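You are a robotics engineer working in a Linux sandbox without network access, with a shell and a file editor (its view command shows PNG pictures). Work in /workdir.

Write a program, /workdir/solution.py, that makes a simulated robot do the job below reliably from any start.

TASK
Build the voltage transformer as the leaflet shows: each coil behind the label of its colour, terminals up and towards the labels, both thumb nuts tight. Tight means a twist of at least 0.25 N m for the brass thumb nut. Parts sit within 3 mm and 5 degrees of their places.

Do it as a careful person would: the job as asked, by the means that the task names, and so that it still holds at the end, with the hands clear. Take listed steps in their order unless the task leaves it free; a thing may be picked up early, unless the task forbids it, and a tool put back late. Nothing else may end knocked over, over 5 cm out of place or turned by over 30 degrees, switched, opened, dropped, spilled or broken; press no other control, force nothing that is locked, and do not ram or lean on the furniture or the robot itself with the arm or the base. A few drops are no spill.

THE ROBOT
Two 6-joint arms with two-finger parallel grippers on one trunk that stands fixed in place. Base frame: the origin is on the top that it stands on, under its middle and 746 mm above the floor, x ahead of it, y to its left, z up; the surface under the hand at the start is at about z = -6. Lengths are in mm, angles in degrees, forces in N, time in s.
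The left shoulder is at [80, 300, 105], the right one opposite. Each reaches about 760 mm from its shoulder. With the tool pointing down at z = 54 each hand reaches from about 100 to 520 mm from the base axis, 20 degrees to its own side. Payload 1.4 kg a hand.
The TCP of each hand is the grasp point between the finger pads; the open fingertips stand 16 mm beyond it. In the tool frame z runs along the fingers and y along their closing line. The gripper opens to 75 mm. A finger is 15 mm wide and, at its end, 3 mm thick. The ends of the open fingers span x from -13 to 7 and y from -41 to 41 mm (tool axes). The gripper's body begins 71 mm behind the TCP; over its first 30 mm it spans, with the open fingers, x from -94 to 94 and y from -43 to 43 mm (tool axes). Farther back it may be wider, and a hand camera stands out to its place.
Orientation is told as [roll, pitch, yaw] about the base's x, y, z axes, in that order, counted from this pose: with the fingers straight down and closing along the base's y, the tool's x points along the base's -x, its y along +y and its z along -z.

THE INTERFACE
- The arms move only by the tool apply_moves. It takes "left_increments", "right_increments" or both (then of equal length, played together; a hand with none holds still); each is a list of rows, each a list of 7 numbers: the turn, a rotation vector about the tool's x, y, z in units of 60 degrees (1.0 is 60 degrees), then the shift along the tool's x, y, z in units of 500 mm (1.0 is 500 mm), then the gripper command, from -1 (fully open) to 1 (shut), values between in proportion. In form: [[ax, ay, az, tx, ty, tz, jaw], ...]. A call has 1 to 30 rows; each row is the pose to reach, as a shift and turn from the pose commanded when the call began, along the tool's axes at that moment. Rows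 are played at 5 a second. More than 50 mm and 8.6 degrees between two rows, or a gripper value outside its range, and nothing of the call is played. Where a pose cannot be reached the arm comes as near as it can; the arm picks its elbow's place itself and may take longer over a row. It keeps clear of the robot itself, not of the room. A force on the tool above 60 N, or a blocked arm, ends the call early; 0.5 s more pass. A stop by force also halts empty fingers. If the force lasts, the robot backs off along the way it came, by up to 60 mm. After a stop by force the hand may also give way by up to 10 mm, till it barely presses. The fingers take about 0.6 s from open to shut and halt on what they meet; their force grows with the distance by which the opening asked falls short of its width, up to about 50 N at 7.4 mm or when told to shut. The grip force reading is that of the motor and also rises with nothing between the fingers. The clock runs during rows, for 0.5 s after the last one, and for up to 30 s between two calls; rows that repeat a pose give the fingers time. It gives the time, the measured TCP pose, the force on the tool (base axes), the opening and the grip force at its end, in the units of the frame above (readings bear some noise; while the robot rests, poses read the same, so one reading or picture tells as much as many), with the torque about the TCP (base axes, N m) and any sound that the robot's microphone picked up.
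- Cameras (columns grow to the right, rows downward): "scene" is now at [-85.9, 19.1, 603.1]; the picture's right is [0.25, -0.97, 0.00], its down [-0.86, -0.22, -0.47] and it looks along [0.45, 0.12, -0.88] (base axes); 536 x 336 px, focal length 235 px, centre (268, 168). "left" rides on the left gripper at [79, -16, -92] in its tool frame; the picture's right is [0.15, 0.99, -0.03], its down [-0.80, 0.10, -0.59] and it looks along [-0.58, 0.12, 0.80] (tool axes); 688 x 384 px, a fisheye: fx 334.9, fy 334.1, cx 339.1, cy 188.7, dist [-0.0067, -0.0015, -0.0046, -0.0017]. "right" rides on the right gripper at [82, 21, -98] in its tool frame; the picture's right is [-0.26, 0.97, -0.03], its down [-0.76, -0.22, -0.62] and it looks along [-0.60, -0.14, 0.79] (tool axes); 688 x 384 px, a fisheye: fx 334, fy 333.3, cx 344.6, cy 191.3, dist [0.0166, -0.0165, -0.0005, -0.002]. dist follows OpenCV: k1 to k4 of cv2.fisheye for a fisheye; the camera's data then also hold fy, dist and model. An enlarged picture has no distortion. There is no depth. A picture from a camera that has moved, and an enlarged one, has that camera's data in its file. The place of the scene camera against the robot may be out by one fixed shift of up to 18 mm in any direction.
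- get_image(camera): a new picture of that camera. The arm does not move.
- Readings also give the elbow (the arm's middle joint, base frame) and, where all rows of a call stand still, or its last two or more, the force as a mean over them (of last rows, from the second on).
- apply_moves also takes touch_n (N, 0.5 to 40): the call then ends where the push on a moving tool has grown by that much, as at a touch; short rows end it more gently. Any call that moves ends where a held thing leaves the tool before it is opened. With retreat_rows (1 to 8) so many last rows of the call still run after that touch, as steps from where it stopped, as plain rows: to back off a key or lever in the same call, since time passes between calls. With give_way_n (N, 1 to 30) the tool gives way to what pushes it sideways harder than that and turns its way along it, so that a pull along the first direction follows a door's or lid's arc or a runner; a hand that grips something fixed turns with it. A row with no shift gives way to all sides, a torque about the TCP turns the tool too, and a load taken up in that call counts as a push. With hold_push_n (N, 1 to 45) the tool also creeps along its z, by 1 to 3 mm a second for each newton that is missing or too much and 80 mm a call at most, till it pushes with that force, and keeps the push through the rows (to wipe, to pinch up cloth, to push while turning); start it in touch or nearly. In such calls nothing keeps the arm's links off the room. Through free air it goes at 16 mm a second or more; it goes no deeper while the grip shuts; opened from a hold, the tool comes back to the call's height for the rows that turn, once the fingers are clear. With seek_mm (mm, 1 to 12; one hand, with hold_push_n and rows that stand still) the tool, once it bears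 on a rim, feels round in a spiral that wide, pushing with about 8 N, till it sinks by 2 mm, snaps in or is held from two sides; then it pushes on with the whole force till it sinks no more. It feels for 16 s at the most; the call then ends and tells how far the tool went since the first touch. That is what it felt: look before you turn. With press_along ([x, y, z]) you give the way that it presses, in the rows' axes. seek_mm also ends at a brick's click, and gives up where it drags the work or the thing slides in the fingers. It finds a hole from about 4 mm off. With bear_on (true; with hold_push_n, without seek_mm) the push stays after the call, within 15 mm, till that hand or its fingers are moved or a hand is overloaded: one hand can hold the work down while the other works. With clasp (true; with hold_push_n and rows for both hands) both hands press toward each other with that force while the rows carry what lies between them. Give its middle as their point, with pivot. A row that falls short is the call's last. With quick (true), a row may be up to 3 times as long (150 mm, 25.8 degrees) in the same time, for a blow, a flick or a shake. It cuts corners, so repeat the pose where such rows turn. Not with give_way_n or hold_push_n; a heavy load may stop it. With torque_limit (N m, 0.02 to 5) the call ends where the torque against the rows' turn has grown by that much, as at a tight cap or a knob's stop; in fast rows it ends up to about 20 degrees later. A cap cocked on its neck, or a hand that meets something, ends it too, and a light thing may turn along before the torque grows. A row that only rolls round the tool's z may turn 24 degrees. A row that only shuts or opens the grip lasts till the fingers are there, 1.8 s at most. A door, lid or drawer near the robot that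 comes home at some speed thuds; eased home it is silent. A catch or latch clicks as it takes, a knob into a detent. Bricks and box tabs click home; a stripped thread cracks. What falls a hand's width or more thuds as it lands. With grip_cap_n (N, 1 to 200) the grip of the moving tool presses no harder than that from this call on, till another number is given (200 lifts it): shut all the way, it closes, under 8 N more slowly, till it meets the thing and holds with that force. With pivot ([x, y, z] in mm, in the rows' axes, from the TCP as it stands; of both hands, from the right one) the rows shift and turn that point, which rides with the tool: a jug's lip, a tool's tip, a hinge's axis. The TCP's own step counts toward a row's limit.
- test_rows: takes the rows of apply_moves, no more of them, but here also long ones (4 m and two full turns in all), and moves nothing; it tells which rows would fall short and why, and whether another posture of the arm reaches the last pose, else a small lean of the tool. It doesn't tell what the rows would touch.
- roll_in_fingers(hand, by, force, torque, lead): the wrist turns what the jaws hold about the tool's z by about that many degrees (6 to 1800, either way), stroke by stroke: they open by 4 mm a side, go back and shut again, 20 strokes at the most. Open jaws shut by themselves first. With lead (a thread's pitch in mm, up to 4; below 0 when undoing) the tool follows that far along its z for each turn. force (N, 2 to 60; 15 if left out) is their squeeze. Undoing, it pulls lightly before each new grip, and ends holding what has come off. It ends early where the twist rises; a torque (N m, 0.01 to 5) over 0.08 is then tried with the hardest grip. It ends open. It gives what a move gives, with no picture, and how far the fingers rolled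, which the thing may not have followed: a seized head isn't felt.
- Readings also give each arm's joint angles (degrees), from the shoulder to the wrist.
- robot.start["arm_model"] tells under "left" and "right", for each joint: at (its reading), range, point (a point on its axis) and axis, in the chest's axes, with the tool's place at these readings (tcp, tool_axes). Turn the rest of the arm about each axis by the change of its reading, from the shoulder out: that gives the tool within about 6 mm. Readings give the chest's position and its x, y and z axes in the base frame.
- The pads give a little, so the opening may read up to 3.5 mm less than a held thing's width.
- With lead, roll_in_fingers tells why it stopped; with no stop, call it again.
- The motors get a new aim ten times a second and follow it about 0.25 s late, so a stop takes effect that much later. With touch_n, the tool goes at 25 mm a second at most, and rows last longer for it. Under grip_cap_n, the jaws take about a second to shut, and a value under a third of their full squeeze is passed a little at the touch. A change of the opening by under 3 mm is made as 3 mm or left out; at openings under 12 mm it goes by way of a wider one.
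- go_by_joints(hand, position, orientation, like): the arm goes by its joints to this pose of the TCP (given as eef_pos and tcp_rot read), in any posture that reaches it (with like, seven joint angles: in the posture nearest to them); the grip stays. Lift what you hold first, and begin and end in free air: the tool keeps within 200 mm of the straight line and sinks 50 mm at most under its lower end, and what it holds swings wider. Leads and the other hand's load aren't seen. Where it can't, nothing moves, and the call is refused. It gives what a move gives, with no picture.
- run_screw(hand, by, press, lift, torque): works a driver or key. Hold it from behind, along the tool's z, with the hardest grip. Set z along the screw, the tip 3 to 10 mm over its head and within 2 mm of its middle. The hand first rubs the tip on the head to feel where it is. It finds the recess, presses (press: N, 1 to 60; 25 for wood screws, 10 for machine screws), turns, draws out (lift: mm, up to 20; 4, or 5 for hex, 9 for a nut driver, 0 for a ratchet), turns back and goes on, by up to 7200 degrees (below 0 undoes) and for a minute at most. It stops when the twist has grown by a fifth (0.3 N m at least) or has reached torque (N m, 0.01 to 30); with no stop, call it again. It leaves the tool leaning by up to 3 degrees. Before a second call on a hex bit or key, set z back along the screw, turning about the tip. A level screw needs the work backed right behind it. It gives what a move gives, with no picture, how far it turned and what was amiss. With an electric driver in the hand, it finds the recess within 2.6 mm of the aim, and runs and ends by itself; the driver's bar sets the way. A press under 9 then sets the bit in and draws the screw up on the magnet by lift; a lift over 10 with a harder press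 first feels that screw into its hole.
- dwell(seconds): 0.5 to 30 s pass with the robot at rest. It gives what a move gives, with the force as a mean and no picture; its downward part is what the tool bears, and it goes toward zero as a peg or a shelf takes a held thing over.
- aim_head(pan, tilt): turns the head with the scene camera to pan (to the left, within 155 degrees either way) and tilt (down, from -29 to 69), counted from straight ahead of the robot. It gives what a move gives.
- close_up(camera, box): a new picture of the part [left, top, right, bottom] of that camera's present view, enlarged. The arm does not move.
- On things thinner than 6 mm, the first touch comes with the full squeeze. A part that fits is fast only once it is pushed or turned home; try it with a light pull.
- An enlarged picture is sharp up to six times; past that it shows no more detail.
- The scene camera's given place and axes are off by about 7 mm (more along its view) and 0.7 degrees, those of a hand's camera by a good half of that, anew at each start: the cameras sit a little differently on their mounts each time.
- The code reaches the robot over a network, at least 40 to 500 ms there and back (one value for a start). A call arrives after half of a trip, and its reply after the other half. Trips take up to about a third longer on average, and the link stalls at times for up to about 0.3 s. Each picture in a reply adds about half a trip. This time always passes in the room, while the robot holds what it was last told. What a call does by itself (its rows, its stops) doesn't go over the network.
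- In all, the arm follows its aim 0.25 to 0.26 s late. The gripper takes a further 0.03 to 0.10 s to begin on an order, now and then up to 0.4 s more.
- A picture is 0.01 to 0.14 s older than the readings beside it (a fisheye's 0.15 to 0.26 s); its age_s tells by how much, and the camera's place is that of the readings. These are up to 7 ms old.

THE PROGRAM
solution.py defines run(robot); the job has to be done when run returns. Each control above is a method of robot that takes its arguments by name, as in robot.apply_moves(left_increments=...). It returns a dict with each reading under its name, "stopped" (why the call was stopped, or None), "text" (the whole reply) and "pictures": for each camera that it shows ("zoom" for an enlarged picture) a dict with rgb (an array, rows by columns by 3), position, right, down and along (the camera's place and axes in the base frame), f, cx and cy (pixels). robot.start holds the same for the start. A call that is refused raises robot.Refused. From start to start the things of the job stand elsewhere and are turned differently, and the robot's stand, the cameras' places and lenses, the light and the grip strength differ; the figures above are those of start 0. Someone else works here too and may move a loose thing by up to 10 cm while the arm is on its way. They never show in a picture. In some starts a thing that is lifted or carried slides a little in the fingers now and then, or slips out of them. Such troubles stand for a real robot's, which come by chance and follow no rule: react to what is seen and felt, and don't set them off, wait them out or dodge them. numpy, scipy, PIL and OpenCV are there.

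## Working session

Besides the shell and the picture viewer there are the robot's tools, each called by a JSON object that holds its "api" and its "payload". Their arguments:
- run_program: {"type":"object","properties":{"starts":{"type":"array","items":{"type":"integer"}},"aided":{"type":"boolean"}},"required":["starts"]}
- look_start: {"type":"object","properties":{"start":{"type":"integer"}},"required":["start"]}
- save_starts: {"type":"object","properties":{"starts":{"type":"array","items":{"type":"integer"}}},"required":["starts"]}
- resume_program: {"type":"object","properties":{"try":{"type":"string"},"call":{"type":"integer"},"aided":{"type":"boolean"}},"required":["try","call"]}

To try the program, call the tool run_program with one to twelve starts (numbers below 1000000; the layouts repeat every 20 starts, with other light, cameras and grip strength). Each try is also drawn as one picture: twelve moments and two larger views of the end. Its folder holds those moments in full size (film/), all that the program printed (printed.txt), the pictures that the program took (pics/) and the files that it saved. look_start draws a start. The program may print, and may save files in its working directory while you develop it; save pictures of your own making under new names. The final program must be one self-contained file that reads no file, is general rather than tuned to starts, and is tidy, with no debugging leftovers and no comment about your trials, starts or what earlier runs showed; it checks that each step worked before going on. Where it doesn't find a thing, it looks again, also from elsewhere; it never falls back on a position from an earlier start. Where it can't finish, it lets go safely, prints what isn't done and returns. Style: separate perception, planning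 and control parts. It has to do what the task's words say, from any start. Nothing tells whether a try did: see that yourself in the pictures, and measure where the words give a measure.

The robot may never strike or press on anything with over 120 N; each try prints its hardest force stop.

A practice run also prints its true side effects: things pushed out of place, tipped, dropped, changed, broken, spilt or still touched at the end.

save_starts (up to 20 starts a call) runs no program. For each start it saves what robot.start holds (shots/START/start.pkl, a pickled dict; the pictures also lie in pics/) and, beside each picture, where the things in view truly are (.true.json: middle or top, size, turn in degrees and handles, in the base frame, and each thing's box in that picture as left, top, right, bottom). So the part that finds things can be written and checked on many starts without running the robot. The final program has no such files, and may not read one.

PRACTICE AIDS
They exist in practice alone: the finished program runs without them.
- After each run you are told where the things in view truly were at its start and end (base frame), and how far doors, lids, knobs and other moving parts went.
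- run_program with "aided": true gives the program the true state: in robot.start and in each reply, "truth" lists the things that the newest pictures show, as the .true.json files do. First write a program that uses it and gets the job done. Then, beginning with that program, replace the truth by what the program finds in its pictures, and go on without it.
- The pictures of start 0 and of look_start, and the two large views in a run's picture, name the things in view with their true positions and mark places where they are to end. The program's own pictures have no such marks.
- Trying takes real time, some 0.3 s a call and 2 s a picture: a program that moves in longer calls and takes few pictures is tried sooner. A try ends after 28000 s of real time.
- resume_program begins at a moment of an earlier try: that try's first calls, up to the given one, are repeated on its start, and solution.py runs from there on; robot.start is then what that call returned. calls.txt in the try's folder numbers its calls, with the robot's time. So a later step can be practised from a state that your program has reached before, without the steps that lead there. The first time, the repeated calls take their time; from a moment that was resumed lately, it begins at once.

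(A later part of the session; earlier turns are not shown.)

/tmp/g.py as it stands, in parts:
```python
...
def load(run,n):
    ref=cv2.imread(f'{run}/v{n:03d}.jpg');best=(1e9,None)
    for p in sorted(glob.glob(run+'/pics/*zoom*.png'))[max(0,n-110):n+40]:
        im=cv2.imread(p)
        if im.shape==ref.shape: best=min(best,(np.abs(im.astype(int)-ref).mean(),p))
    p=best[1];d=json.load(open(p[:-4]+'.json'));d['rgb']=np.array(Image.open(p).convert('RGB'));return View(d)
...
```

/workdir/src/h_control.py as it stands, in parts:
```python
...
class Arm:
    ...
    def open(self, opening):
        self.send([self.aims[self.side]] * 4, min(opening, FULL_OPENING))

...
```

```bash
cd /workdir && cat src/d_vision.py src/e_world.py
```

```text
# ======================================================================================
# Perception: fitting a shape to the edges in a picture
# ======================================================================================

# Each colour as ranges of log(red / green) and log(blue / green).
COLOURS = {
    "green": ((-3.0, -0.2), (-3.0, -0.08)),
    "red": ((0.62, 4.0), (-0.7, 0.5)),
    "blue": ((-3.0, -0.2), (0.28, 3.0)),
    "buff": ((-0.12, 0.3), (-0.48, -0.08)),
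    "brass": ((-0.14, 0.55), (-3.0, -0.42)),
    "brown": ((0.16, 0.7), (-0.75, -0.06)),
    "grey": ((-0.24, 0.16), (-0.14, 0.22)),
    "paper": ((-0.24, 0.2), (-0.3, 0.2)),
}


def has_colour(rgb, *names):
    red, green, blue = np.moveaxis(np.log(rgb + 8), -1, 0)
    return np.any([(reds[0] < red - green) & (red - green < reds[1])
                   & (blues[0] < blue - green) & (blue - green < blues[1])
                   for reds, blues in map(COLOURS.get, names)], axis=0)


def camera_pose(picture):
    left, _, right = np.linalg.svd(
        np.column_stack([picture["right"], picture["down"], picture["along"]]))
    pose = shift(*picture["position"])
    pose[:3, :3] = left @ right
    return pose


class View:
    """A picture. Points and poses are given in the camera's frame."""

    def __init__(self, picture):
        self.rgb = np.asarray(picture["rgb"], np.float32)
        self.focal = picture["f"]
        self.fisheye = picture["dist"] if picture.get("model") == "fisheye" else None
        self.centre = np.array([picture["cx"], picture["cy"]]) - 0.5
        self.size = np.array(self.rgb.shape[1::-1])
        self.told_pose = camera_pose(picture)
        self.smooth = cv2.GaussianBlur(self.rgb, (0, 0), 0.7)

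    def project(self, points):
        if self.fisheye is None:
            return self.focal * points[..., :2] / np.maximum(points[..., 2:], 1.0) + self.centre
        angle = np.arctan2(norm(points[..., :2], axis=-1, keepdims=True), points[..., 2:]).clip(0, 1.4)
        angle *= np.polyval([*self.fisheye[::-1], 1], angle ** 2)
        return self.focal * angle * unit(points[..., :2]) + self.centre

    def holds(self, pixels, border=2):
        return ((pixels >= border) & (pixels <= self.size - 1 - border)).all(axis=-1)

    @staticmethod
    def sample(image, pixels):
        return cv2.remap(image, pixels.astype(np.float32), None, cv2.INTER_LINEAR,
                         borderMode=cv2.BORDER_REPLICATE)

    def covered(self, screens):
        """The pixels behind the screens, each of which is (body, pose, margin)."""
        mask = np.zeros(self.rgb.shape[:2], np.uint8)
        for body, pose, margin in screens:
            for solid in body.solids:
                points = carry(pose, solid.corners)[:, None] + margin * np.array([X, Y, -X, -Y])
                points = points[points[..., 2] > 10]
                if len(points):
                    cv2.fillConvexPoly(mask, cv2.convexHull(self.project(points).astype(np.int32)), 1)
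        return mask

    def edge_field(self, scale):
        """In the shrunk picture: each edge's doubled angle as a vector of length up to one."""
        small = cv2.resize(self.rgb, None, fx=scale, fy=scale, interpolation=cv2.INTER_AREA)
        small = 100 * np.log(cv2.GaussianBlur(small, (0, 0), 0.8) + 60)
        dx, dy = (cv2.Sobel(small, cv2.CV_32F, *order, scale=0.125) for order in ((1, 0), (0, 1)))
        xx, yy, xy = (dx * dx).sum(axis=2), (dy * dy).sum(axis=2), (dx * dy).sum(axis=2)
        return np.dstack([xx - yy, 2 * xy]) / (xx + yy + 9.0)[..., None]

    def edges_across(self, pixels, normals, reach):
        """Along each normal: the offsets of the colour steps there, and their strengths."""
        offsets = np.arange(-reach - 2, reach + 3)
        spots = pixels[:, None] + offsets[None, :, None] * normals[:, None]
        along = (normals[:, ::-1] * (1, -1))[:, None]
        profile = np.mean([self.sample(self.smooth, spots + k * along) for k in (-3, -1.5, 0, 1.5, 3)],
                          axis=0)
        slope = norm(profile[:, 2:] - profile[:, :-2], axis=2) / 2
        before, here, after = slope[:, :-2], slope[:, 1:-1], slope[:, 2:]
        floor = np.clip(3.5 * np.percentile(slope, 15), 1.2, 3.5)
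        peak = (here > before) & (here >= after) & (here > floor)
        peak &= here > 0.3 * cv2.dilate(here, np.ones((1, 7), np.uint8))
        fine = 0.5 * (before - after) / np.minimum(before - 2 * here + after, -1e-6)
        return offsets[2:-2] + np.where(peak, fine, 0.0), np.where(peak, here, 0.0)


@dataclass
class Fit:
    pose: np.ndarray  # of the thing, in the camera's frame
    information: np.ndarray  # inverse covariance of a twist of that pose, by the picture alone
    support: float  # share of the expected edge points that were found
    count: int  # number of edge points expected


class Tracker:
    """Fits one shape to one view without distortion, in which screens may hide it."""

    def __init__(self, view, shape, screens=()):
        self.view, self.shape, self.screens = view, shape, screens

    def unhidden(self, points):
        free = (points[:, 2] > 20) & self.view.holds(self.view.project(points), 4)
        rays = unit(points)
        for body, pose, margin in self.screens:
            near = free & (norm(np.cross(rays, carry(pose, body.middle)), axis=1)
                           < body.radius + 2 * margin)
            if near.any():
                back = inverse(pose)
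                local = carry(back, points[near])
                free[near] = ~np.any([solid.hides(local, back[:3, 3], margin)
                                      for solid in body.solids], axis=0)
        return free

    def expect(self, pose):
        """The pixels of the edge points in sight, their normals, their spread in pixels and how
        they move along their normals with a twist of the pose."""
        local, directions, blurs = self.shape.seen_from(inverse(pose)[:3, 3])
        keep = self.unhidden(carry(pose, local))
        local, directions, blurs = local[keep], directions[keep] @ pose[:3, :3].T, blurs[keep]
        points = carry(pose, local)
        pixels = self.view.project(points)
        tangents = self.view.project(points + directions) - pixels
        zoom = self.view.focal / points[:, 2]
        normals = unit(tangents)[:, ::-1] * (1, -1)
        pull = np.c_[normals, -(normals * points[:, :2]).sum(axis=1) / points[:, 2]]
        pull = zoom[:, None] * pull @ pose[:3, :3]
        slopes = np.c_[np.radians(np.cross(local, pull)), pull]
        spread = np.hypot(0.4, zoom * np.hypot(0.06, blurs))
        keep = norm(tangents, axis=1) > 0.25 * zoom
        return pixels[keep], normals[keep], spread[keep], slopes[keep]

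    def search(self, poses, reach, keep=3):
        """Slides each pose across the picture by up to reach mm; gives the best matches."""
        middle = self.shape.edges[:, :3].mean(axis=0)
        zoom = self.view.focal / carry(poses[0], middle)[2]
        scale = min(1.0, 1 / (0.45 * self.shape.step * zoom))
        span = math.ceil(reach * zoom * scale)
        edge_field = np.pad(self.view.edge_field(scale), ((span + 1,) * 2, (span + 1,) * 2, (0, 0)))
        found = []
        for pose in poses:
            pixels, normals, _, _ = self.expect(pose)
            if len(pixels) < 12:
                continue
            cells = np.round((pixels + 0.5) * scale - 0.5).astype(int) + 1
            low, high = cells.min(axis=0), cells.max(axis=0) + 1
            pattern = np.zeros((*(high - low)[::-1], 2), np.float32)
            doubled = np.c_[normals[:, 0] ** 2 - normals[:, 1] ** 2, 2 * normals.prod(axis=1)]
            np.add.at(pattern, tuple((cells - low).T[::-1]), doubled)
            window = edge_field[low[1]:high[1] + 2 * span, low[0]:high[0] + 2 * span]
            _, score, _, spot = cv2.minMaxLoc(cv2.matchTemplate(window, pattern, cv2.TM_CCORR))
            slide = (np.array(spot) - span) / scale * carry(pose, middle)[2] / self.view.focal
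            found.append((score / (len(pixels) + 10), shift(*slide) @ pose))
        return [pose for _, pose in sorted(found, key=lambda item: -item[0])[:keep]]

    def refine(self, pose, expected, covariance, widths=(2.0, 1.4, 1.0, 0.6, 0.3, 0.15, 0, 0)):
        """Draws the pose onto the nearest edges, from widths (mm) away, held by what is expected."""
        prior = np.linalg.inv(covariance)
        fit = Fit(pose, np.zeros((6, 6)), 0.0, 0)
        for width in widths:
            pixels, normals, spread, slopes = self.expect(pose)
            if len(pixels) < 12:
                return Fit(pose, np.zeros((6, 6)), 0.0, len(pixels))
            spread = np.hypot(spread, width * self.view.focal / norm(pose[:3, 3]))
            offsets, strengths = self.view.edges_across(
                pixels, normals, int(3 + 2.5 * np.percentile(spread, 80)))
            worth = strengths / (strengths + 6.0)
            away = to_twist(inverse(expected) @ pose)
            change, rows = np.zeros(6), np.arange(len(pixels))
            for _ in range(4):
                misses = (offsets - (slopes @ change)[:, None]) / spread[:, None]
                merit = worth / (1 + misses ** 2 / 4) ** 2
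                best = merit.argmax(axis=1)
                weighted = slopes.T * merit[rows, best] / spread ** 2 / 4
                information = weighted @ slopes
                change = np.linalg.solve(information + prior,
                                         weighted @ offsets[rows, best] - prior @ away)
            pose = pose @ from_twist(change)
            hits = (strengths[rows, best] > 0) & (np.abs(misses[rows, best]) < 2.2)
            fit = Fit(pose, information, hits.mean(), len(pixels))
        return fit

    def colour_share(self, pose, colour):
        """How much of the shape's unhidden area has this colour."""
        points = carry(pose, self.shape.seen_from(inverse(pose)[:3, 3])[0])
        middle = carry(pose, self.shape.edges[:, :3].mean(axis=0))
        points = np.linspace(points, middle * points[:, 2:] / middle[2], 7)[1:4].reshape(-1, 3)
        pixels = self.view.project(points[self.unhidden(points)])
        if not len(pixels):
            return 0.0
        return has_colour(self.view.sample(self.view.smooth, pixels[None]), colour).mean()

    def coloured(self, pose, spots, colours):
        """For each spot of the shape: 1 if it has one of the colours, -1 if not, 0 if hidden."""
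        spots = np.array(spots)
        points, eye = carry(pose, spots), inverse(pose)[:3, 3]
        lifted = spots + 1.5 * Z
        seen = self.unhidden(points) & ~np.any([solid.hides(lifted, eye, 0)
                                                for solid in self.shape.solids], axis=0)
        rgb = self.view.sample(self.view.smooth, self.view.project(points)[None])[0]
        return seen * np.where(has_colour(rgb, *colours), 1, -1)


# ======================================================================================
# Perception: what is known of the table, the things and the robot's own errors
# ======================================================================================

class Belief:
    """A Kalman filter over named groups of numbers, corrected by measured poses."""

    def __init__(self):
        self.slots, self.mean, self.covariance = {}, np.zeros(0), np.zeros((0, 0))

    def __getitem__(self, name):
        return self.mean[self.slots[name]]

    def reset(self, name, spread, mean=0.0):
        if name not in self.slots:
            self.slots[name] = len(self.mean) + np.arange(len(spread))
            self.mean = np.pad(self.mean, (0, len(spread)))
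            self.covariance = np.pad(self.covariance, (0, len(spread)))
        self.fade(name, spread, 0.0)
        self.mean[self.slots[name]] = mean

    def fade(self, name, spread, kept):
        slots = self.slots[name]
        self.mean[slots] *= kept
        self.covariance[slots] *= kept
        self.covariance[:, slots] *= kept
        self.loosen(name, math.sqrt(1 - kept ** 2) * np.array(spread))

    def loosen(self, name, spread):
        self.covariance[self.slots[name], self.slots[name]] += np.square(spread)

    def slopes(self, predict):
        """How the predicted pose twists with each number."""
        back, step = inverse(predict()), 1e-3
        changes = []
        for slot in range(len(self.mean)):
            self.mean[slot] += step
            changes.append(back @ predict())
            self.mean[slot] -= step
        changes = np.array(changes) / step
        return np.c_[np.degrees(changes[:, (2, 0, 1), (1, 2, 0)]), changes[:, :3, 3]].T

    def doubt(self, predict):
        """The covariance of a twist of the predicted pose."""
        slopes = self.slopes(predict)
        return slopes @ self.covariance @ slopes.T

    def correct(self, predict, measured, noise, gate=60.0):
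        """Takes in a measured pose, unless it is too unlikely."""
        slopes, before = self.slopes(predict), self.mean
        weight = np.linalg.inv(slopes @ self.covariance @ slopes.T + noise)
        miss = to_twist(inverse(predict()) @ measured)
        trace("miss", miss, miss @ weight @ miss)
        if miss @ weight @ miss > gate:
            return False
        gain = self.covariance @ slopes.T @ weight
        for _ in range(3):
            miss = to_twist(inverse(predict()) @ measured)
            self.mean = before + gain @ (miss + slopes @ (self.mean - before))
        kept = np.eye(len(before)) - gain @ slopes
        self.covariance = kept @ self.covariance @ kept.T + gain @ noise @ gain.T
        return True


@dataclass(eq=False)
class Thing:
    kind: Kind
    place: str = None  # "table", "core", "left", "right", or None while that isn't known
    local: np.ndarray = None  # its pose in that place's frame
    tumbled: bool = False  # whether it last lay on another face than its bottom
    loose: bool = False  # whether it isn't known how it sits in the fingers
    last_seen: np.ndarray = None  # its pose when it was lost
    shape: Shape = field(init=False)  # the core's grows with the parts on it

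    def __post_init__(self):
        self.shape = self.kind.shape


def weight_on(joints):
    """Roughly how hard the arm's own weight turns each joint."""
    upper, fore, hand = np.radians(np.moveaxis(np.cumsum(joints[..., 1:4], axis=-1), -1, 0))
    swing = np.radians(joints[..., 4])
    wrist = -np.sin(hand) * (0.4 + 0.6 * np.cos(swing))
    elbow = np.cos(fore - 0.24) + 0.3 * wrist
    return np.stack([0 * swing, elbow + 1.5 * np.sin(upper), elbow, wrist,
                     -np.sin(swing) * np.cos(hand), 0 * swing], axis=-1)


class ArmState:
    """Where an arm truly is, given what its motors read and the errors learnt so far."""

    WANDER = (0.2, 0.25, 0.25, 0.4, 0.35, 0.3)

    def __init__(self, side, belief, start):
        self.side, self.belief = side, belief
        self.told_mount = inverse(read_tool(start, side)) @ camera_pose(start["pictures"][side])
        self.palm = palm_body(self.told_mount)
        belief.reset((side, "root"), (0.5, 0.8, 0.3, 7, 3, 4), (0, -0.7, 0, 0, 0, 2))
        belief.reset((side, "offsets"), (0.8, 0.8, 1.2, 3.0, 2.0, 2.5))
        belief.reset((side, "flex"), [0.5] * 6, 0.4)
        belief.reset((side, "play"), [0.2] * 6, (0.12, 0.3, 0, 0, 0.15, 0))
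        belief.reset((side, "wander"), self.WANDER)
        belief.reset((side, "mount"), (0.5, 0.5, 0.5, 3, 3, 6))
        self.motors, self.trailing = read_joints(start, side), 0.0
        self.take(start)

    def take(self, reading):
        motors = solve_joints(shift(*-arm_root(self.side)) @ read_tool(reading, self.side))
        moved = norm(motors - self.motors)
        if moved > 0.05:
            self.belief.fade((self.side, "wander"), self.WANDER, 0.95 * math.exp(-moved / 60))
        self.trailing = np.clip(self.trailing - (motors[0] - self.motors[0]) / 0.2, -1, 1)
        self.motors = motors
        self.opening = reading[self.side + "_grip_width"]

    def error(self, joints):
        offsets, flex, play, wander = (self.belief[self.side, name]
                                       for name in ("offsets", "flex", "play", "wander"))
        weight = weight_on(joints)
        flank = np.tanh(weight / 0.08)
        flank[..., 0] = self.trailing
        return offsets + flex * weight + play * flank + wander

    def motors_for(self, joints):
        return joints - self.error(joints - self.error(joints - self.error(joints)))

    def joints_for(self, tools):
        return solve_joints(inverse(self.root) @ tools)

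    @property
    def root(self):
        return shift(*arm_root(self.side)) @ from_twist(self.belief[self.side, "root"])

    @property
    def joints(self):
        return self.motors + self.error(self.motors)

    @property
    def tool(self):
        return self.root @ link_poses(self.joints)[-1]

    @property
    def mount(self):
        return self.told_mount @ from_twist(self.belief[self.side, "mount"])

    def bodies(self, joints, opening):
        """Upper arm, forearm, wrist, palm and fingers, each with its pose."""
        poses = self.root @ link_poses(joints)
        return list(zip([*LINK_BODIES, self.palm, finger_body(round(opening))], [*poses, poses[-1]]))


class World:
    """All that is known, in a frame near the base frame in which the table is level."""

    def __init__(self, start):
        self.belief = Belief()
        self.belief.reset("table", [8.0], -5.0)
        self.belief.reset("head", (0.6, 0.6, 0.6, 5, 5, 9))
        self.belief.reset("mast", (7, 7, 7))
        self.told_head = camera_pose(start["pictures"]["scene"])
        self.arms = {side: ArmState(side, self.belief, start) for side in SIDES}
        self.things = [Thing(kind) for kind in (LEAFLET, CORE, RED_COIL, BLUE_COIL, COLLAR, COLLAR,
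                                                NUT, NUT, BAR, YOKE)]
        self.leaflet, self.core = self.things[:2]
        self.red_side = 0  # below zero: the red label is at the core's -x end
        self.table_outline = np.array([arm_root(side)[:2] + (x, 0) for side in SIDES for x in both(40)])
        self.walls = []  # each as (direction, distance)

    def take(self, reading):
        for arm in self.arms.values():
            arm.take(reading)

    @property
    def table_height(self):
        return self.belief["table"][0]

    def camera(self, name):
        if name in self.arms:
            return self.arms[name].tool @ self.arms[name].mount
        return shift(*self.belief["mast"]) @ self.told_head @ from_twist(self.belief["head"])

    def on_table(self, x, y, yaw):
        return shift(x, y, self.table_height) @ turn(yaw * Z)

    def frame(self, thing):
        if thing.place == "table":
            return shift(z=self.table_height) @ from_twist(self.belief[thing])
        return self.pose(self.core) if thing.place == "core" else self.arms[thing.place].tool

    def pose(self, thing):
        return self.frame(thing) @ thing.local

    def put(self, thing, place, pose):
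        thing.place = place
        thing.local = inverse(self.frame(thing)) @ pose

    def lay(self, thing, pose, spread, flat=True):
        """Notes that the thing lies on the table at about that pose: flat, or propped on something."""
        loose = 0.0 if flat else spread
        self.belief.reset(thing, (loose, loose, spread, spread, spread, loose), (0, 0, 0, *pose[:2, 3], 0))
        self.put(thing, "table", thing.shape.levelled(pose, self.table_height) if flat else pose)
        thing.tumbled = pose[2, 2] < 0.7

    def off_seat(self, part, seat):
        """The twist from a seat on the core to the part."""
        return to_twist(inverse(self.pose(self.core) @ seat) @ self.pose(part))

    def lose(self, thing):
        thing.last_seen, thing.place = self.pose(thing), None

    def fasten(self, part, seat):
        """Makes a seated part one with the core, within the play that it has there."""
        pose = part.shape.levelled(part.local, seat[2, 3])
        pose[:2, 3] = np.clip(pose[:2, 3], seat[:2, 3] - SEAT_PLAY, seat[:2, 3] + SEAT_PLAY)
        self.core.shape = self.core.shape.joined(part.shape, pose)
        self.things.remove(part)

    def held_by(self, side):
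        return next((thing for thing in self.things if thing.place == side), None)

    def lying(self):
        return [thing for thing in self.things if thing.place == "table"]

    def lost(self):
        return [thing for thing in self.things if not thing.place]

    def widen_table(self, points):
        points = np.vstack([self.table_outline, points])
        self.table_outline = points[ConvexHull(points).vertices]

    def overhang(self, points):
        """How far each point lies outside the table's outline."""
        along = unit(np.roll(self.table_outline, -1, axis=0) - self.table_outline)
        outward = along[:, ::-1] * (1, -1)
        return (points[..., :2] @ outward.T - (self.table_outline * outward).sum(axis=1)).max(axis=-1)

    def place_walls(self):
        """The table stands in a corner: of a wall behind the leaflet and a cabinet to its right."""
        if self.walls or not self.leaflet.place:
            return
        angle = cv2.minAreaRect(self.table_outline.astype(np.float32))[2]
        angle += 90 * round((heading(self.pose(self.leaflet)[:3, 0]) - angle) / 90)
        self.walls = [(direction, (self.table_outline @ direction[:2]).max() + 25)
                      for direction in turn(angle * Z)[:3, :2].T]

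    def wall_gap(self, bodies):
        return min((distance - direction @ pose[:3, 3] - (body.points @ (direction @ pose[:3, :3])).max()
                    for direction, distance in self.walls for body, pose in bodies), default=np.inf)

    def fixtures(self):
        return [(MAST, np.eye(4)), (HEAD, np.eye(4))] + [(ARM_FOOT, shift(*arm_root(side))) for side in SIDES]
```

```bash
cd /workdir && cat src/f_eyes.py; cat exp/t14.py; cat exp/log.sh
```

```text
# ======================================================================================
# Perception: finding and following things with the three cameras
# ======================================================================================

class TableMap:
    """The table top as one camera sees it, drawn from above."""

    CELL = 3.0

    def __init__(self, world, camera, views):
        self.world, self.views = world, views
        self.eye = world.camera(camera)
        xs, ys = np.meshgrid(np.arange(-300, 1000, self.CELL), np.arange(-900, 900, self.CELL))
        self.points = np.dstack([xs, ys, np.full(xs.shape, world.table_height)])
        self.pixels = [view.project(carry(inverse(self.eye), self.points)) for view in views]
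        self.rgb = self.gather([view.smooth for view in views])
        self.green = has_colour(cv2.blur(self.rgb, (3, 3)), "green")
        solid = cv2.erode(self.green.astype(np.uint8), np.ones((7, 7), np.uint8))
        for outline in cv2.findContours(solid, cv2.RETR_EXTERNAL, cv2.CHAIN_APPROX_SIMPLE)[0]:
            if cv2.contourArea(outline) * self.CELL ** 2 > 8000:
                corners = cv2.approxPolyDP(cv2.convexHull(outline), 2, True)[:, 0]
                world.widen_table(self.points[corners[:, 1], corners[:, 0], :2])
        self.on_table = world.overhang(self.points) < 10

    def gather(self, images):
        result = np.zeros(self.points.shape[:2] + images[0].shape[2:], images[0].dtype)
        for view, pixels, image in zip(self.views, self.pixels, images):
            inside = view.holds(pixels, -0.6)
            result[inside] = view.sample(image, pixels)[inside]
        return result

    def patches(self, kind, screens, keep=4):
        """The likeliest places of the kind, by patches of its colour and size amid the green."""
        free = (self.gather([1 - view.covered(screens) for view in self.views]) > 0) & self.on_table
        mask = (has_colour(self.rgb, kind.colour) & free).astype(np.uint8)
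        size = kind.shape.body.high - kind.shape.body.low
        mask = cv2.morphologyEx(mask, cv2.MORPH_OPEN, np.ones((2, 2), np.uint8))
        grown = cv2.dilate(mask, np.ones((7, 7), np.uint8))
        count, labels, _, middles = cv2.connectedComponentsWithStats(grown)
        area, rim, green = (np.bincount(labels[cells], minlength=count) for cells in
                            (mask > 0, free & (mask == 0), free & (mask == 0) & self.green))
        share = (area + 1e-3) * self.CELL ** 2 / (size[0] * size[1])
        merit = np.minimum(share, 1.5 / share) * (0.2 + green / (rim + 1))
        places = []
        for label in np.argsort(-merit)[:keep]:
            if merit[label] > 0.1:
                point = self.points[0, 0] + self.CELL * np.r_[middles[label], 0]
                sight = self.eye[:3, 3] - point
                places.append((point + sight * min(0.7 * size[2], 30) / sight[2])[:2])
        return places


def leaflet_places(world, view, eye, screens, keep=3):
    """The likeliest poses of the leaflet: a printed board that is lighter than all around it."""
    shade = np.log(view.smooth.min(axis=2) + 20)
    light = cv2.morphologyEx(shade, cv2.MORPH_CLOSE, np.ones((7, 7)))
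    layers = np.dstack([light, cv2.blur(light - shade, (21, 21))])
    layers[view.covered(screens) > 0] = np.nan
    layers = np.pad(layers, ((1, 1), (1, 1), (0, 0)), constant_values=np.nan)
    edges = LEAFLET.shape.edges[::4]
    inward = np.cross(edges[:, 6:9], edges[:, 3:6])
    spots = np.mgrid[0:1000:16, -800:800:16, 0:1].reshape(3, -1).T
    spots = spots[world.overhang(spots) < 60]
    found = []
    for yaw in range(0, 360, 4):
        pose = inverse(eye) @ world.on_table(0, 0, yaw)
        outer, inner, middle = (view.sample(layers, 1 + view.project(
            carry(pose, edges[:, :3] + depth * inward) + (spots @ eye[:3, :3])[:, None]).clip(-1, view.size))
            for depth in (-18, 18, 80))
        merit = (np.nansum(np.clip((inner - outer)[..., 0] - 0.1, -0.3, 0.4), axis=1)
                 + np.nansum(np.clip(10 * middle[..., 1] - 0.4, -0.3, 0.1), axis=1))
        found.append((merit.max(), world.on_table(*spots[merit.argmax(), :2], yaw)))
    return [pose for _, pose in sorted(found, key=lambda item: -item[0])[:keep]]


class Eyes:
    """Takes pictures and brings the world's knowledge up to date with them."""

    SURE = 0.75  # the share of a shape's edges that leaves no doubt
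    PLAY_IN_HAND = (1.0, 3.0, 1.0, 2.0, 0.7, 2.0)  # spreads of a twist in the tool's frame
    PLAY_ON_CORE = (1.5, 1.5, 2.0, 0.8, 0.8, 3.0)  # and in the core's
    NUDGE = (0, 0, 0.1, 0.15, 0.15, 0)  # and of the core itself, each time that it is worked on

    def __init__(self, robot, world):
        self.robot, self.world, self.head = robot, world, None
        self.lenses = {name: View(picture) for name, picture in robot.start["pictures"].items()}

    def aim_head(self, pan, tilt):
        if (pan, tilt) != self.head:
            self.head = pan, tilt
            self.robot.aim_head(pan=float(pan), tilt=float(tilt))
            self.world.take(self.robot.dwell(seconds=0.5))
        return self.picture("scene")

    def survey_table(self):
        """Looks all round for the table's edges."""
        for pan in range(-150, 151, 60):
            TableMap(self.world, "scene", [self.aim_head(pan, 50)])

    def picture(self, camera, box=None):
        if box is None:
            view = View(self.robot.get_image(camera=camera)["pictures"][camera])
        else:
            box = [int(edge) for edge in box]
            view = View(self.robot.close_up(camera=camera, box=box)["pictures"]["zoom"])
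        if camera == "scene":
            self.world.told_head = view.told_pose
        return view

    def close_up(self, camera, points, margin):
        """An enlarged view of points given in the camera's frame, or None if they are out of it."""
        lens = self.lenses[camera]
        points = points[lens.holds(lens.project(points)) & (unit(points)[:, 2] > 0.65)]
        if len(points) < 12:
            return None
        pixels = lens.project(points[:, None] + margin * np.array([X, Y, -X, -Y])).reshape(-1, 2)
        low, high = pixels.min(axis=0), pixels.max(axis=0)
        half = np.maximum(high - low, lens.size / 6) / 2
        corners = np.clip((low + high) / 2 + [-half, half], 0, lens.size)
        return self.picture(camera, corners.ravel())

    def screens(self, camera, but=None):
        """What may hide a thing from the camera."""
        world = self.world
        screens = [(body, pose, 4.0) for body, pose in world.fixtures() if body is not HEAD]
        for side, arm in world.arms.items():
            bodies = arm.bodies(arm.joints, arm.opening)
            screens += ([(*bodies[0], 5.0), (*bodies[-1], 1.5)] if side == camera
                        else [(body, pose, 5.0) for body, pose in bodies])
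        screens += [(thing.shape.body, world.pose(thing), 6.0 if thing.kind is LEAFLET else 1.0)
                    for thing in world.things if thing.place and thing is not but]
        back = inverse(world.camera(camera))
        return [(body, back @ pose, margin) for body, pose, margin in screens]

    def match(self, tracker, expected, covariance, turns=(np.zeros(3),)):
        """The best fit near the expected pose; turns are rotation vectors to try about it."""
        spread = np.sqrt(np.diag(covariance))
        fits = [tracker.refine(expected, expected, covariance)] if spread[3:].max() < 5 else []
        if not fits or fits[0].support < self.SURE:
            sight = unit(expected[:3, 3])
            depth = math.sqrt(sight @ expected[:3, :3] @ covariance[3:, 3:] @ expected[:3, :3].T @ sight)
            middle = shift(*tracker.shape.edges[:, :3].mean(axis=0))
            starts = [shift(*(k * depth * sight)) @ expected @ middle @ turn(vector) @ inverse(middle)
                      for k in ((-1.5, 0, 1.5) if depth > 0.015 * norm(expected[:3, 3]) else (0,))
                      for vector in turns]
            fits += [tracker.refine(pose, expected, covariance, (3, 2, 2, 1.4, 1, 0.6, 0.3, 0.15, 0, 0))
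                     for pose in tracker.search(starts, 4 + 3 * spread[3:].max())]
        return max(fits, key=lambda fit: fit.support, default=Fit(expected, np.zeros((6, 6)), 0.0, 0))

    @staticmethod
    def enough(thing, camera):
        """The share of its edges that has to be found of a thing that is where it is expected."""
        return 0.7 if camera in SIDES and thing.kind is not CORE else 0.52

    def believe(self, predict, fit, roughness=1.0):
        floor = roughness * np.repeat([0.15, 0.1 + norm(fit.pose[:3, 3]) / 800], 3)
        noise = 2 * np.linalg.inv(fit.information + 1e-4 * np.eye(6)) + np.diag(floor ** 2)
        return self.world.belief.correct(predict, fit.pose, noise)

    def seen_by(self, camera, thing):
        return lambda: inverse(self.world.camera(camera)) @ self.world.pose(thing)

    def measure_mount(self, side):
        """Learns how the hand's camera sits, from its view of the open fingers."""
        arm, shape = self.world.arms[side], fingertip_shape()

        def predict():
            return inverse(arm.mount)

        view = self.close_up(side, carry(predict(), shape.edges[:, :3]), 12)
        fit = self.match(Tracker(view, shape), predict(), self.world.belief.doubt(predict))
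        return fit.support > 0.65 and self.believe(predict, fit)

    def in_sight(self, thing, camera):
        """The thing's edge points that the camera should see, in its frame."""
        pose = self.seen_by(camera, thing)()
        edges = carry(pose, thing.shape.seen_from(inverse(pose)[:3, 3])[0])
        tracker = Tracker(self.lenses[camera], thing.shape, self.screens(camera, thing))
        return edges[tracker.unhidden(edges) & (unit(edges)[:, 2] > 0.65)]

    def follow(self, thing, camera, view=None):
        """Measures a thing that stands on the table. None: hidden; False: not where it was."""
        edges = self.in_sight(thing, camera)
        if len(edges) < 40:
            return None
        predict = self.seen_by(camera, thing)
        covariance = self.world.belief.doubt(predict) + np.diag([0.3, 0.3, 0.3, 1, 1, 1])
        spread = np.sqrt(np.diag(covariance))
        view = view or self.close_up(camera, edges, 6 + 3 * spread[3:].max())
        tracker = Tracker(view, thing.shape, self.screens(camera, thing))
        yaws = spread[2] * np.array([-1.5, 0, 1.5] if spread[2] > 1.2 else [0])
        fit = self.match(tracker, predict(), covariance, np.outer(yaws, Z))
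        trace("follow", thing, camera, view, fit, tracker.screens, predict())
        if fit.count < 35:
            return None
        if fit.support < self.enough(thing, camera) or not self.believe(predict, fit):
            return False
        if thing.kind is CORE:
            red, blue = (tracker.coloured(fit.pose, LABEL_SPOTS, [colour]) for colour in ("red", "blue"))
            self.world.red_side += np.sign(np.array(LABEL_SPOTS)[:, 0]) @ (red - blue)
        return True

    def inspect(self, part, camera, view=None, play=1.0):
        """Measures a part in a hand or on the core. None: hidden; False: not there."""
        edges = self.in_sight(part, camera)
        if len(edges) < 25:
            return None
        spread = play * np.array(self.PLAY_ON_CORE if part.place == "core" else self.PLAY_IN_HAND)
        axes = np.kron(np.eye(2), part.local[:3, :3].T)
        loosest = spread[:3].argmax()
        turns = np.outer(spread[loosest] * np.arange(-4, 5), axes[:3, loosest])
        tracker = Tracker(view or self.close_up(camera, edges, 12), part.shape, self.screens(camera, part))
        expected = self.seen_by(camera, part)()
        fit = self.match(tracker, expected, axes @ np.diag(spread ** 2) @ axes.T, turns)
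        trace("inspect", part, camera, tracker.view, fit, tracker.screens, expected)
        if fit.support < self.enough(part, camera) or fit.count < 20:
            return False
        self.world.put(part, part.place, self.world.camera(camera) @ fit.pose)
        return True

    def compare(self, part, camera):
        """Measures the core and a part on it or over it in one picture."""
        core = self.world.core
        view = self.close_up(camera, np.vstack([self.in_sight(thing, camera) for thing in (part, core)]), 8)
        if view is None:
            return None
        self.world.belief.loosen(core, self.NUDGE)
        return self.follow(core, camera, view) and self.inspect(part, camera, view)

    def right_way_round(self, tracker, kind, pose, up):
        """Of the poses with the same outline, the one that the marks bear out, or None."""
        ways = [pose @ turn(yaw * Z) for yaw in np.arange(0, 360, 360 / kind.lookalikes)]
        if up @ pose[:3, 2] < 0.7:
            ways += [way @ shift(z=COIL_HEIGHT) @ turn(180 * X) for way in ways]
        votes = [tracker.coloured(way, kind.marks, kind.mark_colours).mean() for way in ways]
        trace("votes", votes)
        return ways[np.argmax(votes)] if max(votes) >= sorted(votes)[-2] + 0.5 else None

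    def identify(self, thing, camera, guesses, reach, flat=True):
        """Looks closely for a thing at about the guessed poses."""
        world, kind, eye = self.world, thing.kind, self.world.camera(camera)
        guesses = [inverse(eye) @ pose for pose in guesses]
        view = self.close_up(camera, np.vstack([carry(pose, thing.shape.body.points[::7]) for pose in guesses]), reach)
        if view is None:
            return False
        tracker = Tracker(view, thing.shape, self.screens(camera, thing))
        covariance = np.diag([1, 1, 10, 30, 30, 15] if flat else [10, 10, 10, 30, 30, 30]) ** 2.0
        widths = max(1.0, thing.shape.step / 3) * np.array([3, 3, 2, 2, 1.4, 1, 0.6, 0.3, 0.15, 0, 0])
        fits = []
        for pose in tracker.search(guesses, reach, 4 if flat else 14):
            pose[:3, 3] *= 1 + (world.table_height - thing.shape.bottom(eye @ pose)) / (eye[2, :3] @ pose[:3, 3])
            fits.append(tracker.refine(pose, pose, covariance, widths))
        fit = max(fits, key=lambda fit: (fit.support - 0.5) * fit.count, default=None)
        if fit is None:
            return False
        trace("identify", thing, camera, view, fit, tracker.screens, fit.pose)
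        whole = len(thing.shape.seen_from(inverse(fit.pose)[:3, 3])[0])
        if (fit.support < kind.clarity or fit.support * fit.count < (0.2 if kind is LEAFLET else 0.4) * whole
                or tracker.colour_share(fit.pose, kind.colour) < 0.25):
            return False
        if kind.marks:
            pose = self.right_way_round(tracker, kind, fit.pose, eye[2, :3])
            if pose is None:
                return False
            fit = tracker.refine(pose, pose, covariance)
        pose = eye @ fit.pose
        if not flat:
            off = to_twist(inverse(pose) @ thing.shape.levelled(pose, world.table_height))
            flat = norm(off[:3]) < 4 and norm(off[3:]) < 2 + norm(fit.pose[:3, 3]) / 60
            trace("lies", kind.name, flat, off, pose[2, :3])
        world.lay(thing, pose, 30.0, flat)
        if not self.believe(self.seen_by(camera, thing), fit, 12 if kind is LEAFLET else 1):
            world.lose(thing)
        return thing.place is not None

    def identify_at(self, thing, camera, place, fallen):
        """Looks closely for a thing at a place on the table: upright, or lying anyhow if fallen."""
        kind, radius = thing.kind, thing.shape.body.radius
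        poses = [turn(yaw * Z) for yaw in np.arange(0, 360 / kind.lookalikes, 360 / radius)]
        if fallen:
            poses += [turn(yaw * Z) @ rest for rest in kind.rests[1:3] for yaw in np.arange(0, 360, 360 / radius)]
            poses += [turn(15 * axis) @ pose for pose in poses for axis in (X, Y, -X, -Y)]
        guesses = [self.world.on_table(*place, 0) @ shift(z=-thing.shape.bottom(pose)) @ pose for pose in poses]
        return self.identify(thing, camera, guesses, 10 + 0.4 * radius, not fallen)

    def search(self, camera, fallen=False):
        """Looks for all lost things in the camera's present view."""
        world = self.world
        whole = self.picture(camera)
        half = whole.size // 2
        views = [whole] if camera in SIDES else [self.picture(camera, [*(half * at), *(half * at + half)])
                                                 for at in itertools.product((0, 1), repeat=2)]
        table = TableMap(world, camera, views)
        for thing in world.lost():
            screens = self.screens(camera)
            if thing.kind is LEAFLET:
                self.identify(thing, camera, leaflet_places(world, whole, table.eye, screens), 25)
            elif thing.kind is not YOKE or world.core.place:
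                for place in table.patches(thing.kind, screens):
                    if self.identify_at(thing, camera, place, fallen and thing is not world.core):
                        break

    def blind_spots(self, thing, count=6):
        """Where a hand's camera should look for a lost thing: where it was, then where the head can't see."""
        world = self.world
        known = [world.pose(other)[:3, 3] for other in world.lying()] or [300 * X]
        start = np.mean(known, axis=0) if thing.last_seen is None else thing.last_seen[:3, 3]
        start = np.r_[start[:2], world.table_height + 15]
        spots = np.mgrid[-100:820:30, -660:661:30, 0:1].reshape(3, -1).T + start * Z
        tracker = Tracker(self.lenses["scene"], None, self.screens("scene"))
        spots = spots[~tracker.unhidden(carry(inverse(world.camera("scene")), spots))]
        spots = np.vstack([start, spots[free_radius(world, thing, spots[:, :2]) > 8]])
        return spread_out(spots, -norm(spots - start, axis=1), 130, count)
def _run(robot):
    f=Fitter(robot);a=f.arms['right'];rng=np.random.default_rng(1);out=[]
    for base in ([10,0,-10,-20,10,20.],[20,15,-25,-25,-15,-30.]):
        a.follow([np.array(base)]);T=link_poses(a.aims['right'])[-1];p=np.zeros(3)
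        for k in range(50):
            p=0.9*p+rng.normal(0,1,3)*rng.choice([.5,1.5,4])
            aim=solve_joints(shift(*p)@T)
            a.send([(aim+a.aims['right'])/2]+[aim]*3,75);m=a.state.motors.copy()
            f.world.take(robot.dwell(seconds=1.0))
            out.append((aim,m,a.state.motors.copy()))
    pickle.dump(np.array(out),open('lash.bin','wb'))
grep -E "$2" /workdir/runs/$1/printed.txt | sed "s/  */ /g; s/\[ /[/g; s/array//g" | cut -c1-${3:-150} | head -${4:-40}
```

```bash
cd /workdir && cat > /tmp/l.py <<'E'
import pickle,numpy as np
np.set_printoptions(precision=3,suppress=True,linewidth=160)
for r in ('033_start3','033_start9'):
    d=pickle.load(open(f'runs/{r}/lash.bin','rb'))
    print(r,d.shape,'creep',np.abs(d[:,2]-d[:,1]).mean(0))
    for part in (d[2:50],d[52:]):
        aim,m=part[:,0],part[:,2]
        e=(aim-m)[1:];dm=np.diff(m,axis=0);da=np.diff(aim,axis=0)
        for j in range(6):
            up=dm[:,j]>0.03;dn=dm[:,j]<-0.03;st=~up&~dn
            print(j,'up %.2f+-%.2f (%d) down %.2f+-%.2f (%d) still %.2f+-%.2f (%d)'%(e[up,j].mean(),e[up,j].std(),up.sum(),e[dn,j].mean(),e[dn,j].std(),dn.sum(),e[st,j].mean() if st.any() else 0,e[st,j].std() if st.any() else 0,st.sum()))
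        print()
E
python3 /tmp/l.py 2>/dev/null
```

```text
033_start3 (100, 3, 6) creep [0.003 0.004 0.006 0.006 0.005 0.002]
0 up 0.05+-0.13 (19) down 0.07+-0.11 (25) still 0.02+-0.01 (3)
1 up 0.20+-0.18 (21) down -0.04+-0.23 (17) still 0.06+-0.11 (9)
2 up -0.01+-0.24 (25) down -0.25+-0.27 (17) still -0.26+-0.04 (5)
3 up 0.16+-0.35 (12) down -0.19+-0.39 (19) still 0.06+-0.37 (16)
4 up -0.02+-0.24 (12) down -0.04+-0.29 (14) still 0.05+-0.35 (21)
5 up 0.04+-0.23 (16) down -0.31+-0.29 (17) still -0.06+-0.22 (14)

0 up -0.07+-0.09 (20) down -0.09+-0.10 (21) still -0.15+-0.05 (6)
1 up 0.03+-0.21 (23) down -0.19+-0.19 (19) still -0.09+-0.11 (5)
2 up 0.16+-0.31 (21) down 0.04+-0.23 (25) still -0.20+-0.00 (1)
3 up 0.02+-0.32 (22) down -0.14+-0.36 (16) still -0.22+-0.41 (9)
4 up 0.14+-0.20 (14) down 0.07+-0.29 (14) still 0.10+-0.30 (19)
5 up 0.38+-0.21 (20) down 0.14+-0.30 (18) still 0.31+-0.22 (9)

033_start9 (100, 3, 6) creep [0.001 0.002 0.003 0.003 0.002 0.002]
0 up 0.12+-0.11 (19) down 0.01+-0.09 (22) still 0.11+-0.05 (6)
1 up 0.14+-0.08 (20) down -0.07+-0.18 (16) still 0.11+-0.15 (11)
2 up -0.04+-0.22 (21) down -0.26+-0.14 (18) still -0.29+-0.14 (8)
3 up 0.07+-0.40 (14) down -0.21+-0.40 (17) still -0.09+-0.42 (16)
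4 up 0.00+-0.22 (17) down -0.15+-0.28 (14) still 0.02+-0.26 (16)
5 up 0.15+-0.29 (16) down -0.36+-0.31 (14) still -0.09+-0.30 (17)

0 up -0.01+-0.07 (17) down -0.05+-0.08 (22) still -0.11+-0.08 (8)
1 up 0.36+-0.13 (19) down 0.09+-0.20 (18) still 0.26+-0.25 (10)
2 up -0.36+-0.27 (18) down -0.60+-0.19 (24) still -0.43+-0.23 (5)
3 up 0.45+-0.46 (21) down 0.21+-0.42 (13) still 0.29+-0.34 (13)
4 up 0.18+-0.27 (10) down 0.01+-0.23 (12) still 0.03+-0.31 (25)
5 up 0.26+-0.24 (16) down -0.02+-0.32 (15) still 0.07+-0.37 (16)
```

```bash
cd /workdir && grep -n "lower\|route\|Setback\|seated" runs/032_start3/printed.txt | sed "s/  */ /g; s/\[ /[/g; s/array//g" | cut -c1-130 | tail -120 | head -70
```

```text
454:451s lower [-0.12 0.2 -0.1 -0.75 0.38 4.32] goal 7.6 lag [0.55 -0.06 2.83] [0.0, -3.3, -0.5]
458:456s lower [-0.05 -0.42 -0.19 -0.32 0.39 1.02] goal -1.5 lag [-0.4 -1.22 -1.71] [-1.6, -1.9, 6.0]
462:459s seated red coil True [0.11 0.32 0.47 0.39 0.79 0.44]
475:468s route yoke 2.2 13 [('right', ([439., -130.]), 24, 0.2, 0, 0), ('right', ([299., -213.]), 24, 2.0, 0, 0)]
486:486s route yoke 1.9 1 [('right', ([299., -213.]), 24, 1.9, 0, 0)]
498:502s lower [-0.36 0.33 0. -1.24 -1.45 52.51] goal 51.6 lag [1.9 0.75 -0.72] [5.4, 2.9, -0.7]
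502:505s lower [-0.53 -0.14 0.03 0.44 -1.28 50.32] goal 50.0 lag [0.45 0.86 -0.18] [2.8, 1.4, -2.0]
506:507s lower [-0.22 -0.21 -0.02 0.62 -0.7 49.93] goal 50.0 lag [0.08 0.93 0.14] [4.9, 2.2, -0.6]
510:510s lower [-0.24 -0.24 0.03 0.77 -0.31 49.9 ] goal 50.0 lag [-0.19 0.63 0.23] [-2.7, -2.3, -8.0]
514:513s lower [-0.15 -0.32 -0.02 -0.08 0.63 43.9 ] goal 44.5 lag [-0.34 -0.85 0.59] [4.2, 1.3, -2.0]
518:518s lower [0.23 -0.28 -0.42 1.49 -0.33 35.52] goal 35.9 lag [-0.9 2.46 0.37] [4.5, 4.6, -1.7]
522:522s lower [0.1 -0.28 -0.4 1.36 0.06 28. ] goal 27.5 lag [-0.3 -0.2 -0.53] [4.0, 1.6, -0.7]
526:525s lower [0.09 0.08 -0.36 0.38 -0.02 20.31] goal 20.0 lag [-0.54 0.89 -0.19] [3.5, 2.3, -1.8]
530:529s lower [0.31 -0.04 -0.12 0.16 0.68 12.56] goal 12.3 lag [-0.33 -0.39 -0.39] [3.9, 2.7, -2.7]
534:533s lower [0.14 -0.06 -0.06 -0.17 -0.29 4.79] goal 4.6 lag [0.31 0.06 -0.48] [4.8, 3.2, -1.8]
538:537s lower [0.04 0.07 0.23 -0.16 -0.54 -0.39] goal -1.5 lag [0.72 0.38 -0.52] [3.8, 1.8, 4.5]
542:540s seated yoke True [0.01 0.23 0.45 -0.15 -0.41 -0.25]
553:547s route clamp bar 2.8 24 [('right', ([431., -396.]), 18, 0.1, 0, 0), ('right', ([299., -213.]), 18, 2.7, 0, 0)]
564:563s route clamp bar 2.7 1 [('right', ([299., -213.]), 18, 2.7, 0, 0)]
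576:578s lower [-0.99 0.28 -0.14 -1.11 -3.27 25.18] goal 25.7 lag [2.8 1.16 0.42] [4.3, 3.4, 2.6]
580:581s lower [-0.39 -0.1 -0.2 0.14 -0.89 23.61] goal 24.0 lag [0.83 0.19 0.64] [4.2, 2.5, 2.8]
584:583s lower [-0.06 -0.19 -0.22 0.6 -0.74 23.41] goal 24.0 lag [0.11 1.16 0.5 ] [-3.4, -0.7, -3.0]
588:586s lower [-0.1 -0.19 -0.25 0.58 -0.7 23.49] goal 24.0 lag [0.17 0.87 0.5 ] [-3.2, -1.2, -2.7]
592:588s lower [-0.03 -0.33 -0.25 2.47 -0.5 23.54] goal 24.0 lag [-1.05 1.82 0.43] [0.3, 0.4, 0.0]
596:590s lower [0.04 -0.07 -0.27 1.53 -0.26 23.98] goal 24.0 lag [-0.63 0.69 0.17] [3.3, 1.2, 0.1]
600:593s lower [-0.01 0.03 -0.2 1.27 -0.09 23.85] goal 24.0 lag [-0.63 0.9 0.12] [-1.4, -1.6, -3.5]
604:595s lower [0.08 -0.11 0.13 0.55 0.6 23.73] goal 24.0 lag [-0.72 -0.2 0.27] [-2.6, -2.7, -4.7]
608:599s lower [-0.2 -0.15 0.34 0.19 -0.22 19.74] goal 18.5 lag [0.05 0.09 -1.54] [4.1, 2.1, 2.8]
612:603s lower [-0.29 0.01 0.33 -0.16 0.35 16.39] goal 16.2 lag [-0.23 -0.15 0.25] [5.3, 1.8, 2.8]
616:609s lower [0.09 -0.01 0.11 -0.22 0.28 9.53] goal 8.4 lag [-0.26 0.69 -1. ] [4.1, 3.0, 3.1]
620:615s lower [0.2 -0.13 0.26 -0.04 -0.43 1.3 ] goal 1.5 lag [0.5 -0.23 -0.21] [3.9, 2.8, 3.0]
624:618s seated clamp bar True [0.08 0.15 0.31 0.03 -0.44 -0.38]
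633:624s route thumb nut 1.6 149 [('right', ([78., -86.]), 18, 0.1, 0, 0), ('right', ([322., -239.]), 18, 1.5, 0, 0)]
644:642s route thumb nut 1.5 10 [('right', ([321., -239.]), 18, 1.5, 0, 0)]
656:657s lower [0.04 1.23 -0.54 -2.39 -1.01 16.18] goal 16.9 lag [1.63 1.71 0.07] [3.6, 0.9, 2.8]
660:659s lower [-0.18 0.6 -0.47 -1.57 -1.39 14.53] goal 15.0 lag [0.73 1.35 0.62] [4.9, 1.7, 3.0]
664:662s lower [-0.24 0.18 -0.36 -0.24 -1.87 14.32] goal 15.0 lag [-0.57 2.05 0.7 ] [4.4, 1.2, 2.6]
668:665s lower [-0.25 0.16 -0.33 -0.06 -1.83 14.37] goal 15.0 lag [-0.64 1.25 0.71] [2.6, 0.7, 1.8]
672:667s lower [-0.09 0.04 0.21 0.2 -1.49 14.33] goal 15.0 lag [-0.88 1.43 0.65] [-1.1, 0.8, -0.6]
676:670s lower [-0.11 -0.07 0.25 0.78 -0.94 14.75] goal 15.0 lag [-0.86 -0.2 0.09] [-2.5, -1.3, -4.1]
680:673s lower [-0.15 -0.04 0.41 0.88 -0.27 14.79] goal 15.0 lag [-0.89 -0.17 0.14] [0.0, -1.0, -3.0]
684:677s lower [-0.13 -0.22 0.55 -1.08 1.14 12.1 ] goal 9.5 lag [1.76 -0.02 -2.18] [2.0, 0.1, 7.0]
688:682s lower [0.03 -0.25 0.42 -0.74 1.02 12.11] goal 8.6 lag [0.87 0.26 -3.15] [-5.5, -1.1, 4.9]
692:687s lower [0.23 -0.28 0.18 -0.42 1.09 12.23] goal 8.6 lag [0.8 -0.42 -3.44] [-4.8, -0.4, 4.9]
696:692s lower [0.2 -0.31 -0.03 0.28 1.09 12.35] goal 8.7 lag [0.33 -1.27 -3.73] [-4.9, -0.9, 5.7]
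700:696s lower [0.12 -0.59 -0.16 3.92 -0.37 19.01] goal 19.0 lag [-3.43 -0.9 -0.54] [-4.7, -0.5, -4.9]
704:699s lower [0.28 0.04 -0.11 0.69 0.4 15.54] goal 15.0 lag [-0.46 -1.03 -0.5 ] [0.2, 0.3, 1.9]
708:701s lower [0.25 0.06 -0.14 0.58 0.33 15.62] goal 15.0 lag [-0.49 -0.6 -0.5 ] [0.6, 0.1, 2.2]
712:707s lower [0.01 0.09 -0.13 -1.75 0.76 12.26] goal 9.5 lag [2.01 -0.44 -2.16] [0.8, -1.1, 11.8]
716:713s lower [-0.22 -4.87 -0.09 -1.84 0.64 11.79] goal 8.8 lag [0.8 -0.41 -3.18] [0.7, -1.1, 14.9]
720:719s lower [0.07 -0.15 0.15 -2.05 0.55 12.25] goal 8.3 lag [1.69 0.39 -3.15] [-2.6, -1.8, 13.1]
724:724s lower [0.32 0.22 0.06 -2.14 0.47 12.37] goal 8.8 lag [1.72 0.99 -3.33] [-4.8, -1.4, 14.8]
728:728s lower [-0.27 -0.24 -0.03 4.63 -2.46 16.78] goal 19.0 lag [-4.59 -0.25 0.89] [-4.9, -1.3, -5.0]
732:731s lower [-0. 0.28 -0.07 0.53 -0.7 14.23] goal 15.0 lag [-1.07 0.04 0.57] [5.8, 0.4, 2.5]
736:733s lower [0.11 0.31 -0.1 0.47 -0.57 14.18] goal 15.0 lag [-0.87 0.37 0.85] [6.0, -0.5, 2.1]
740:736s lower [0.03 0.22 -0.13 0.74 -0.69 14.58] goal 15.0 lag [-1.08 0.31 0.42] [-1.0, -1.2, -4.0]
744:739s lower [-0.41 -0.1 0.13 0.65 -0.42 15.89] goal 15.0 lag [-0.54 0.49 -1.11] [2.8, 1.3, 0.2]
748:744s lower [-0.31 0.57 0.24 -3.37 0.87 12.23] goal 9.5 lag [3.16 0.24 -2.23] [3.9, 1.3, 6.6]
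752:749s lower [-0.26 0.48 0.12 -3.44 0.9 12.18] goal 8.7 lag [3.12 0.74 -2.87] [-1.9, -0.8, 7.8]
756:754s lower [0.08 0.28 -0.13 -2.74 1.03 12.33] goal 8.7 lag [2.11 0.67 -3.29] [-4.9, -0.7, 5.8]
760:759s lower [0.2 0.03 -0.18 -1.76 0.58 12.5 ] goal 8.8 lag [2.14 0.48 -3.61] [0.3, 1.0, 12.1]
764:763s lower [-0.29 -1.07 -0.2 7.63 -1.57 18.83] goal 19.0 lag [-6.23 -2.25 -0.81] [-3.4, -1.0, -3.0]
768:766s lower [-0.22 -0.61 -0.21 2.46 -1.07 16.11] goal 15.0 lag [-2.65 0.34 -1.42] [-0.6, -0.2, 1.5]
772:768s lower [-0.11 0.05 -0.23 0.42 -0.55 15.12] goal 15.0 lag [-0.68 0.13 -0.08] [-3.5, 0.8, -3.8]
776:771s lower [-0.07 0.1 -0.23 0.37 -0.54 15.12] goal 15.0 lag [-0.63 0.29 -0.11] [-3.4, -0.1, -3.9]
780:775s lower [0.14 0.01 -0.22 -2.53 0.2 12.32] goal 9.5 lag [2.14 0.87 -2.27] [1.3, 1.5, 10.1]
784:780s lower [0.25 0.09 -0.23 -2.68 0.24 12.35] goal 8.8 lag [2.36 0.95 -3.18] [1.4, 1.0, 11.5]
788:785s lower [0.3 0.38 -0.09 -2.43 0.38 12.29] goal 8.9 lag [2.36 -0.19 -3.04] [-5.0, -2.0, 7.6]
792:790s lower [0.1 0.49 -0.04 -2.52 0.31 12.48] goal 8.8 lag [2.22 0.74 -3.16] [-1.8, -1.4, 13.3]
796:794s lower [-0.61 -0.5 0.3 5.58 -0.46 16.66] goal 19.0 lag [-4.46 -1.84 0.84] [-4.7, -1.5, -5.2]
```

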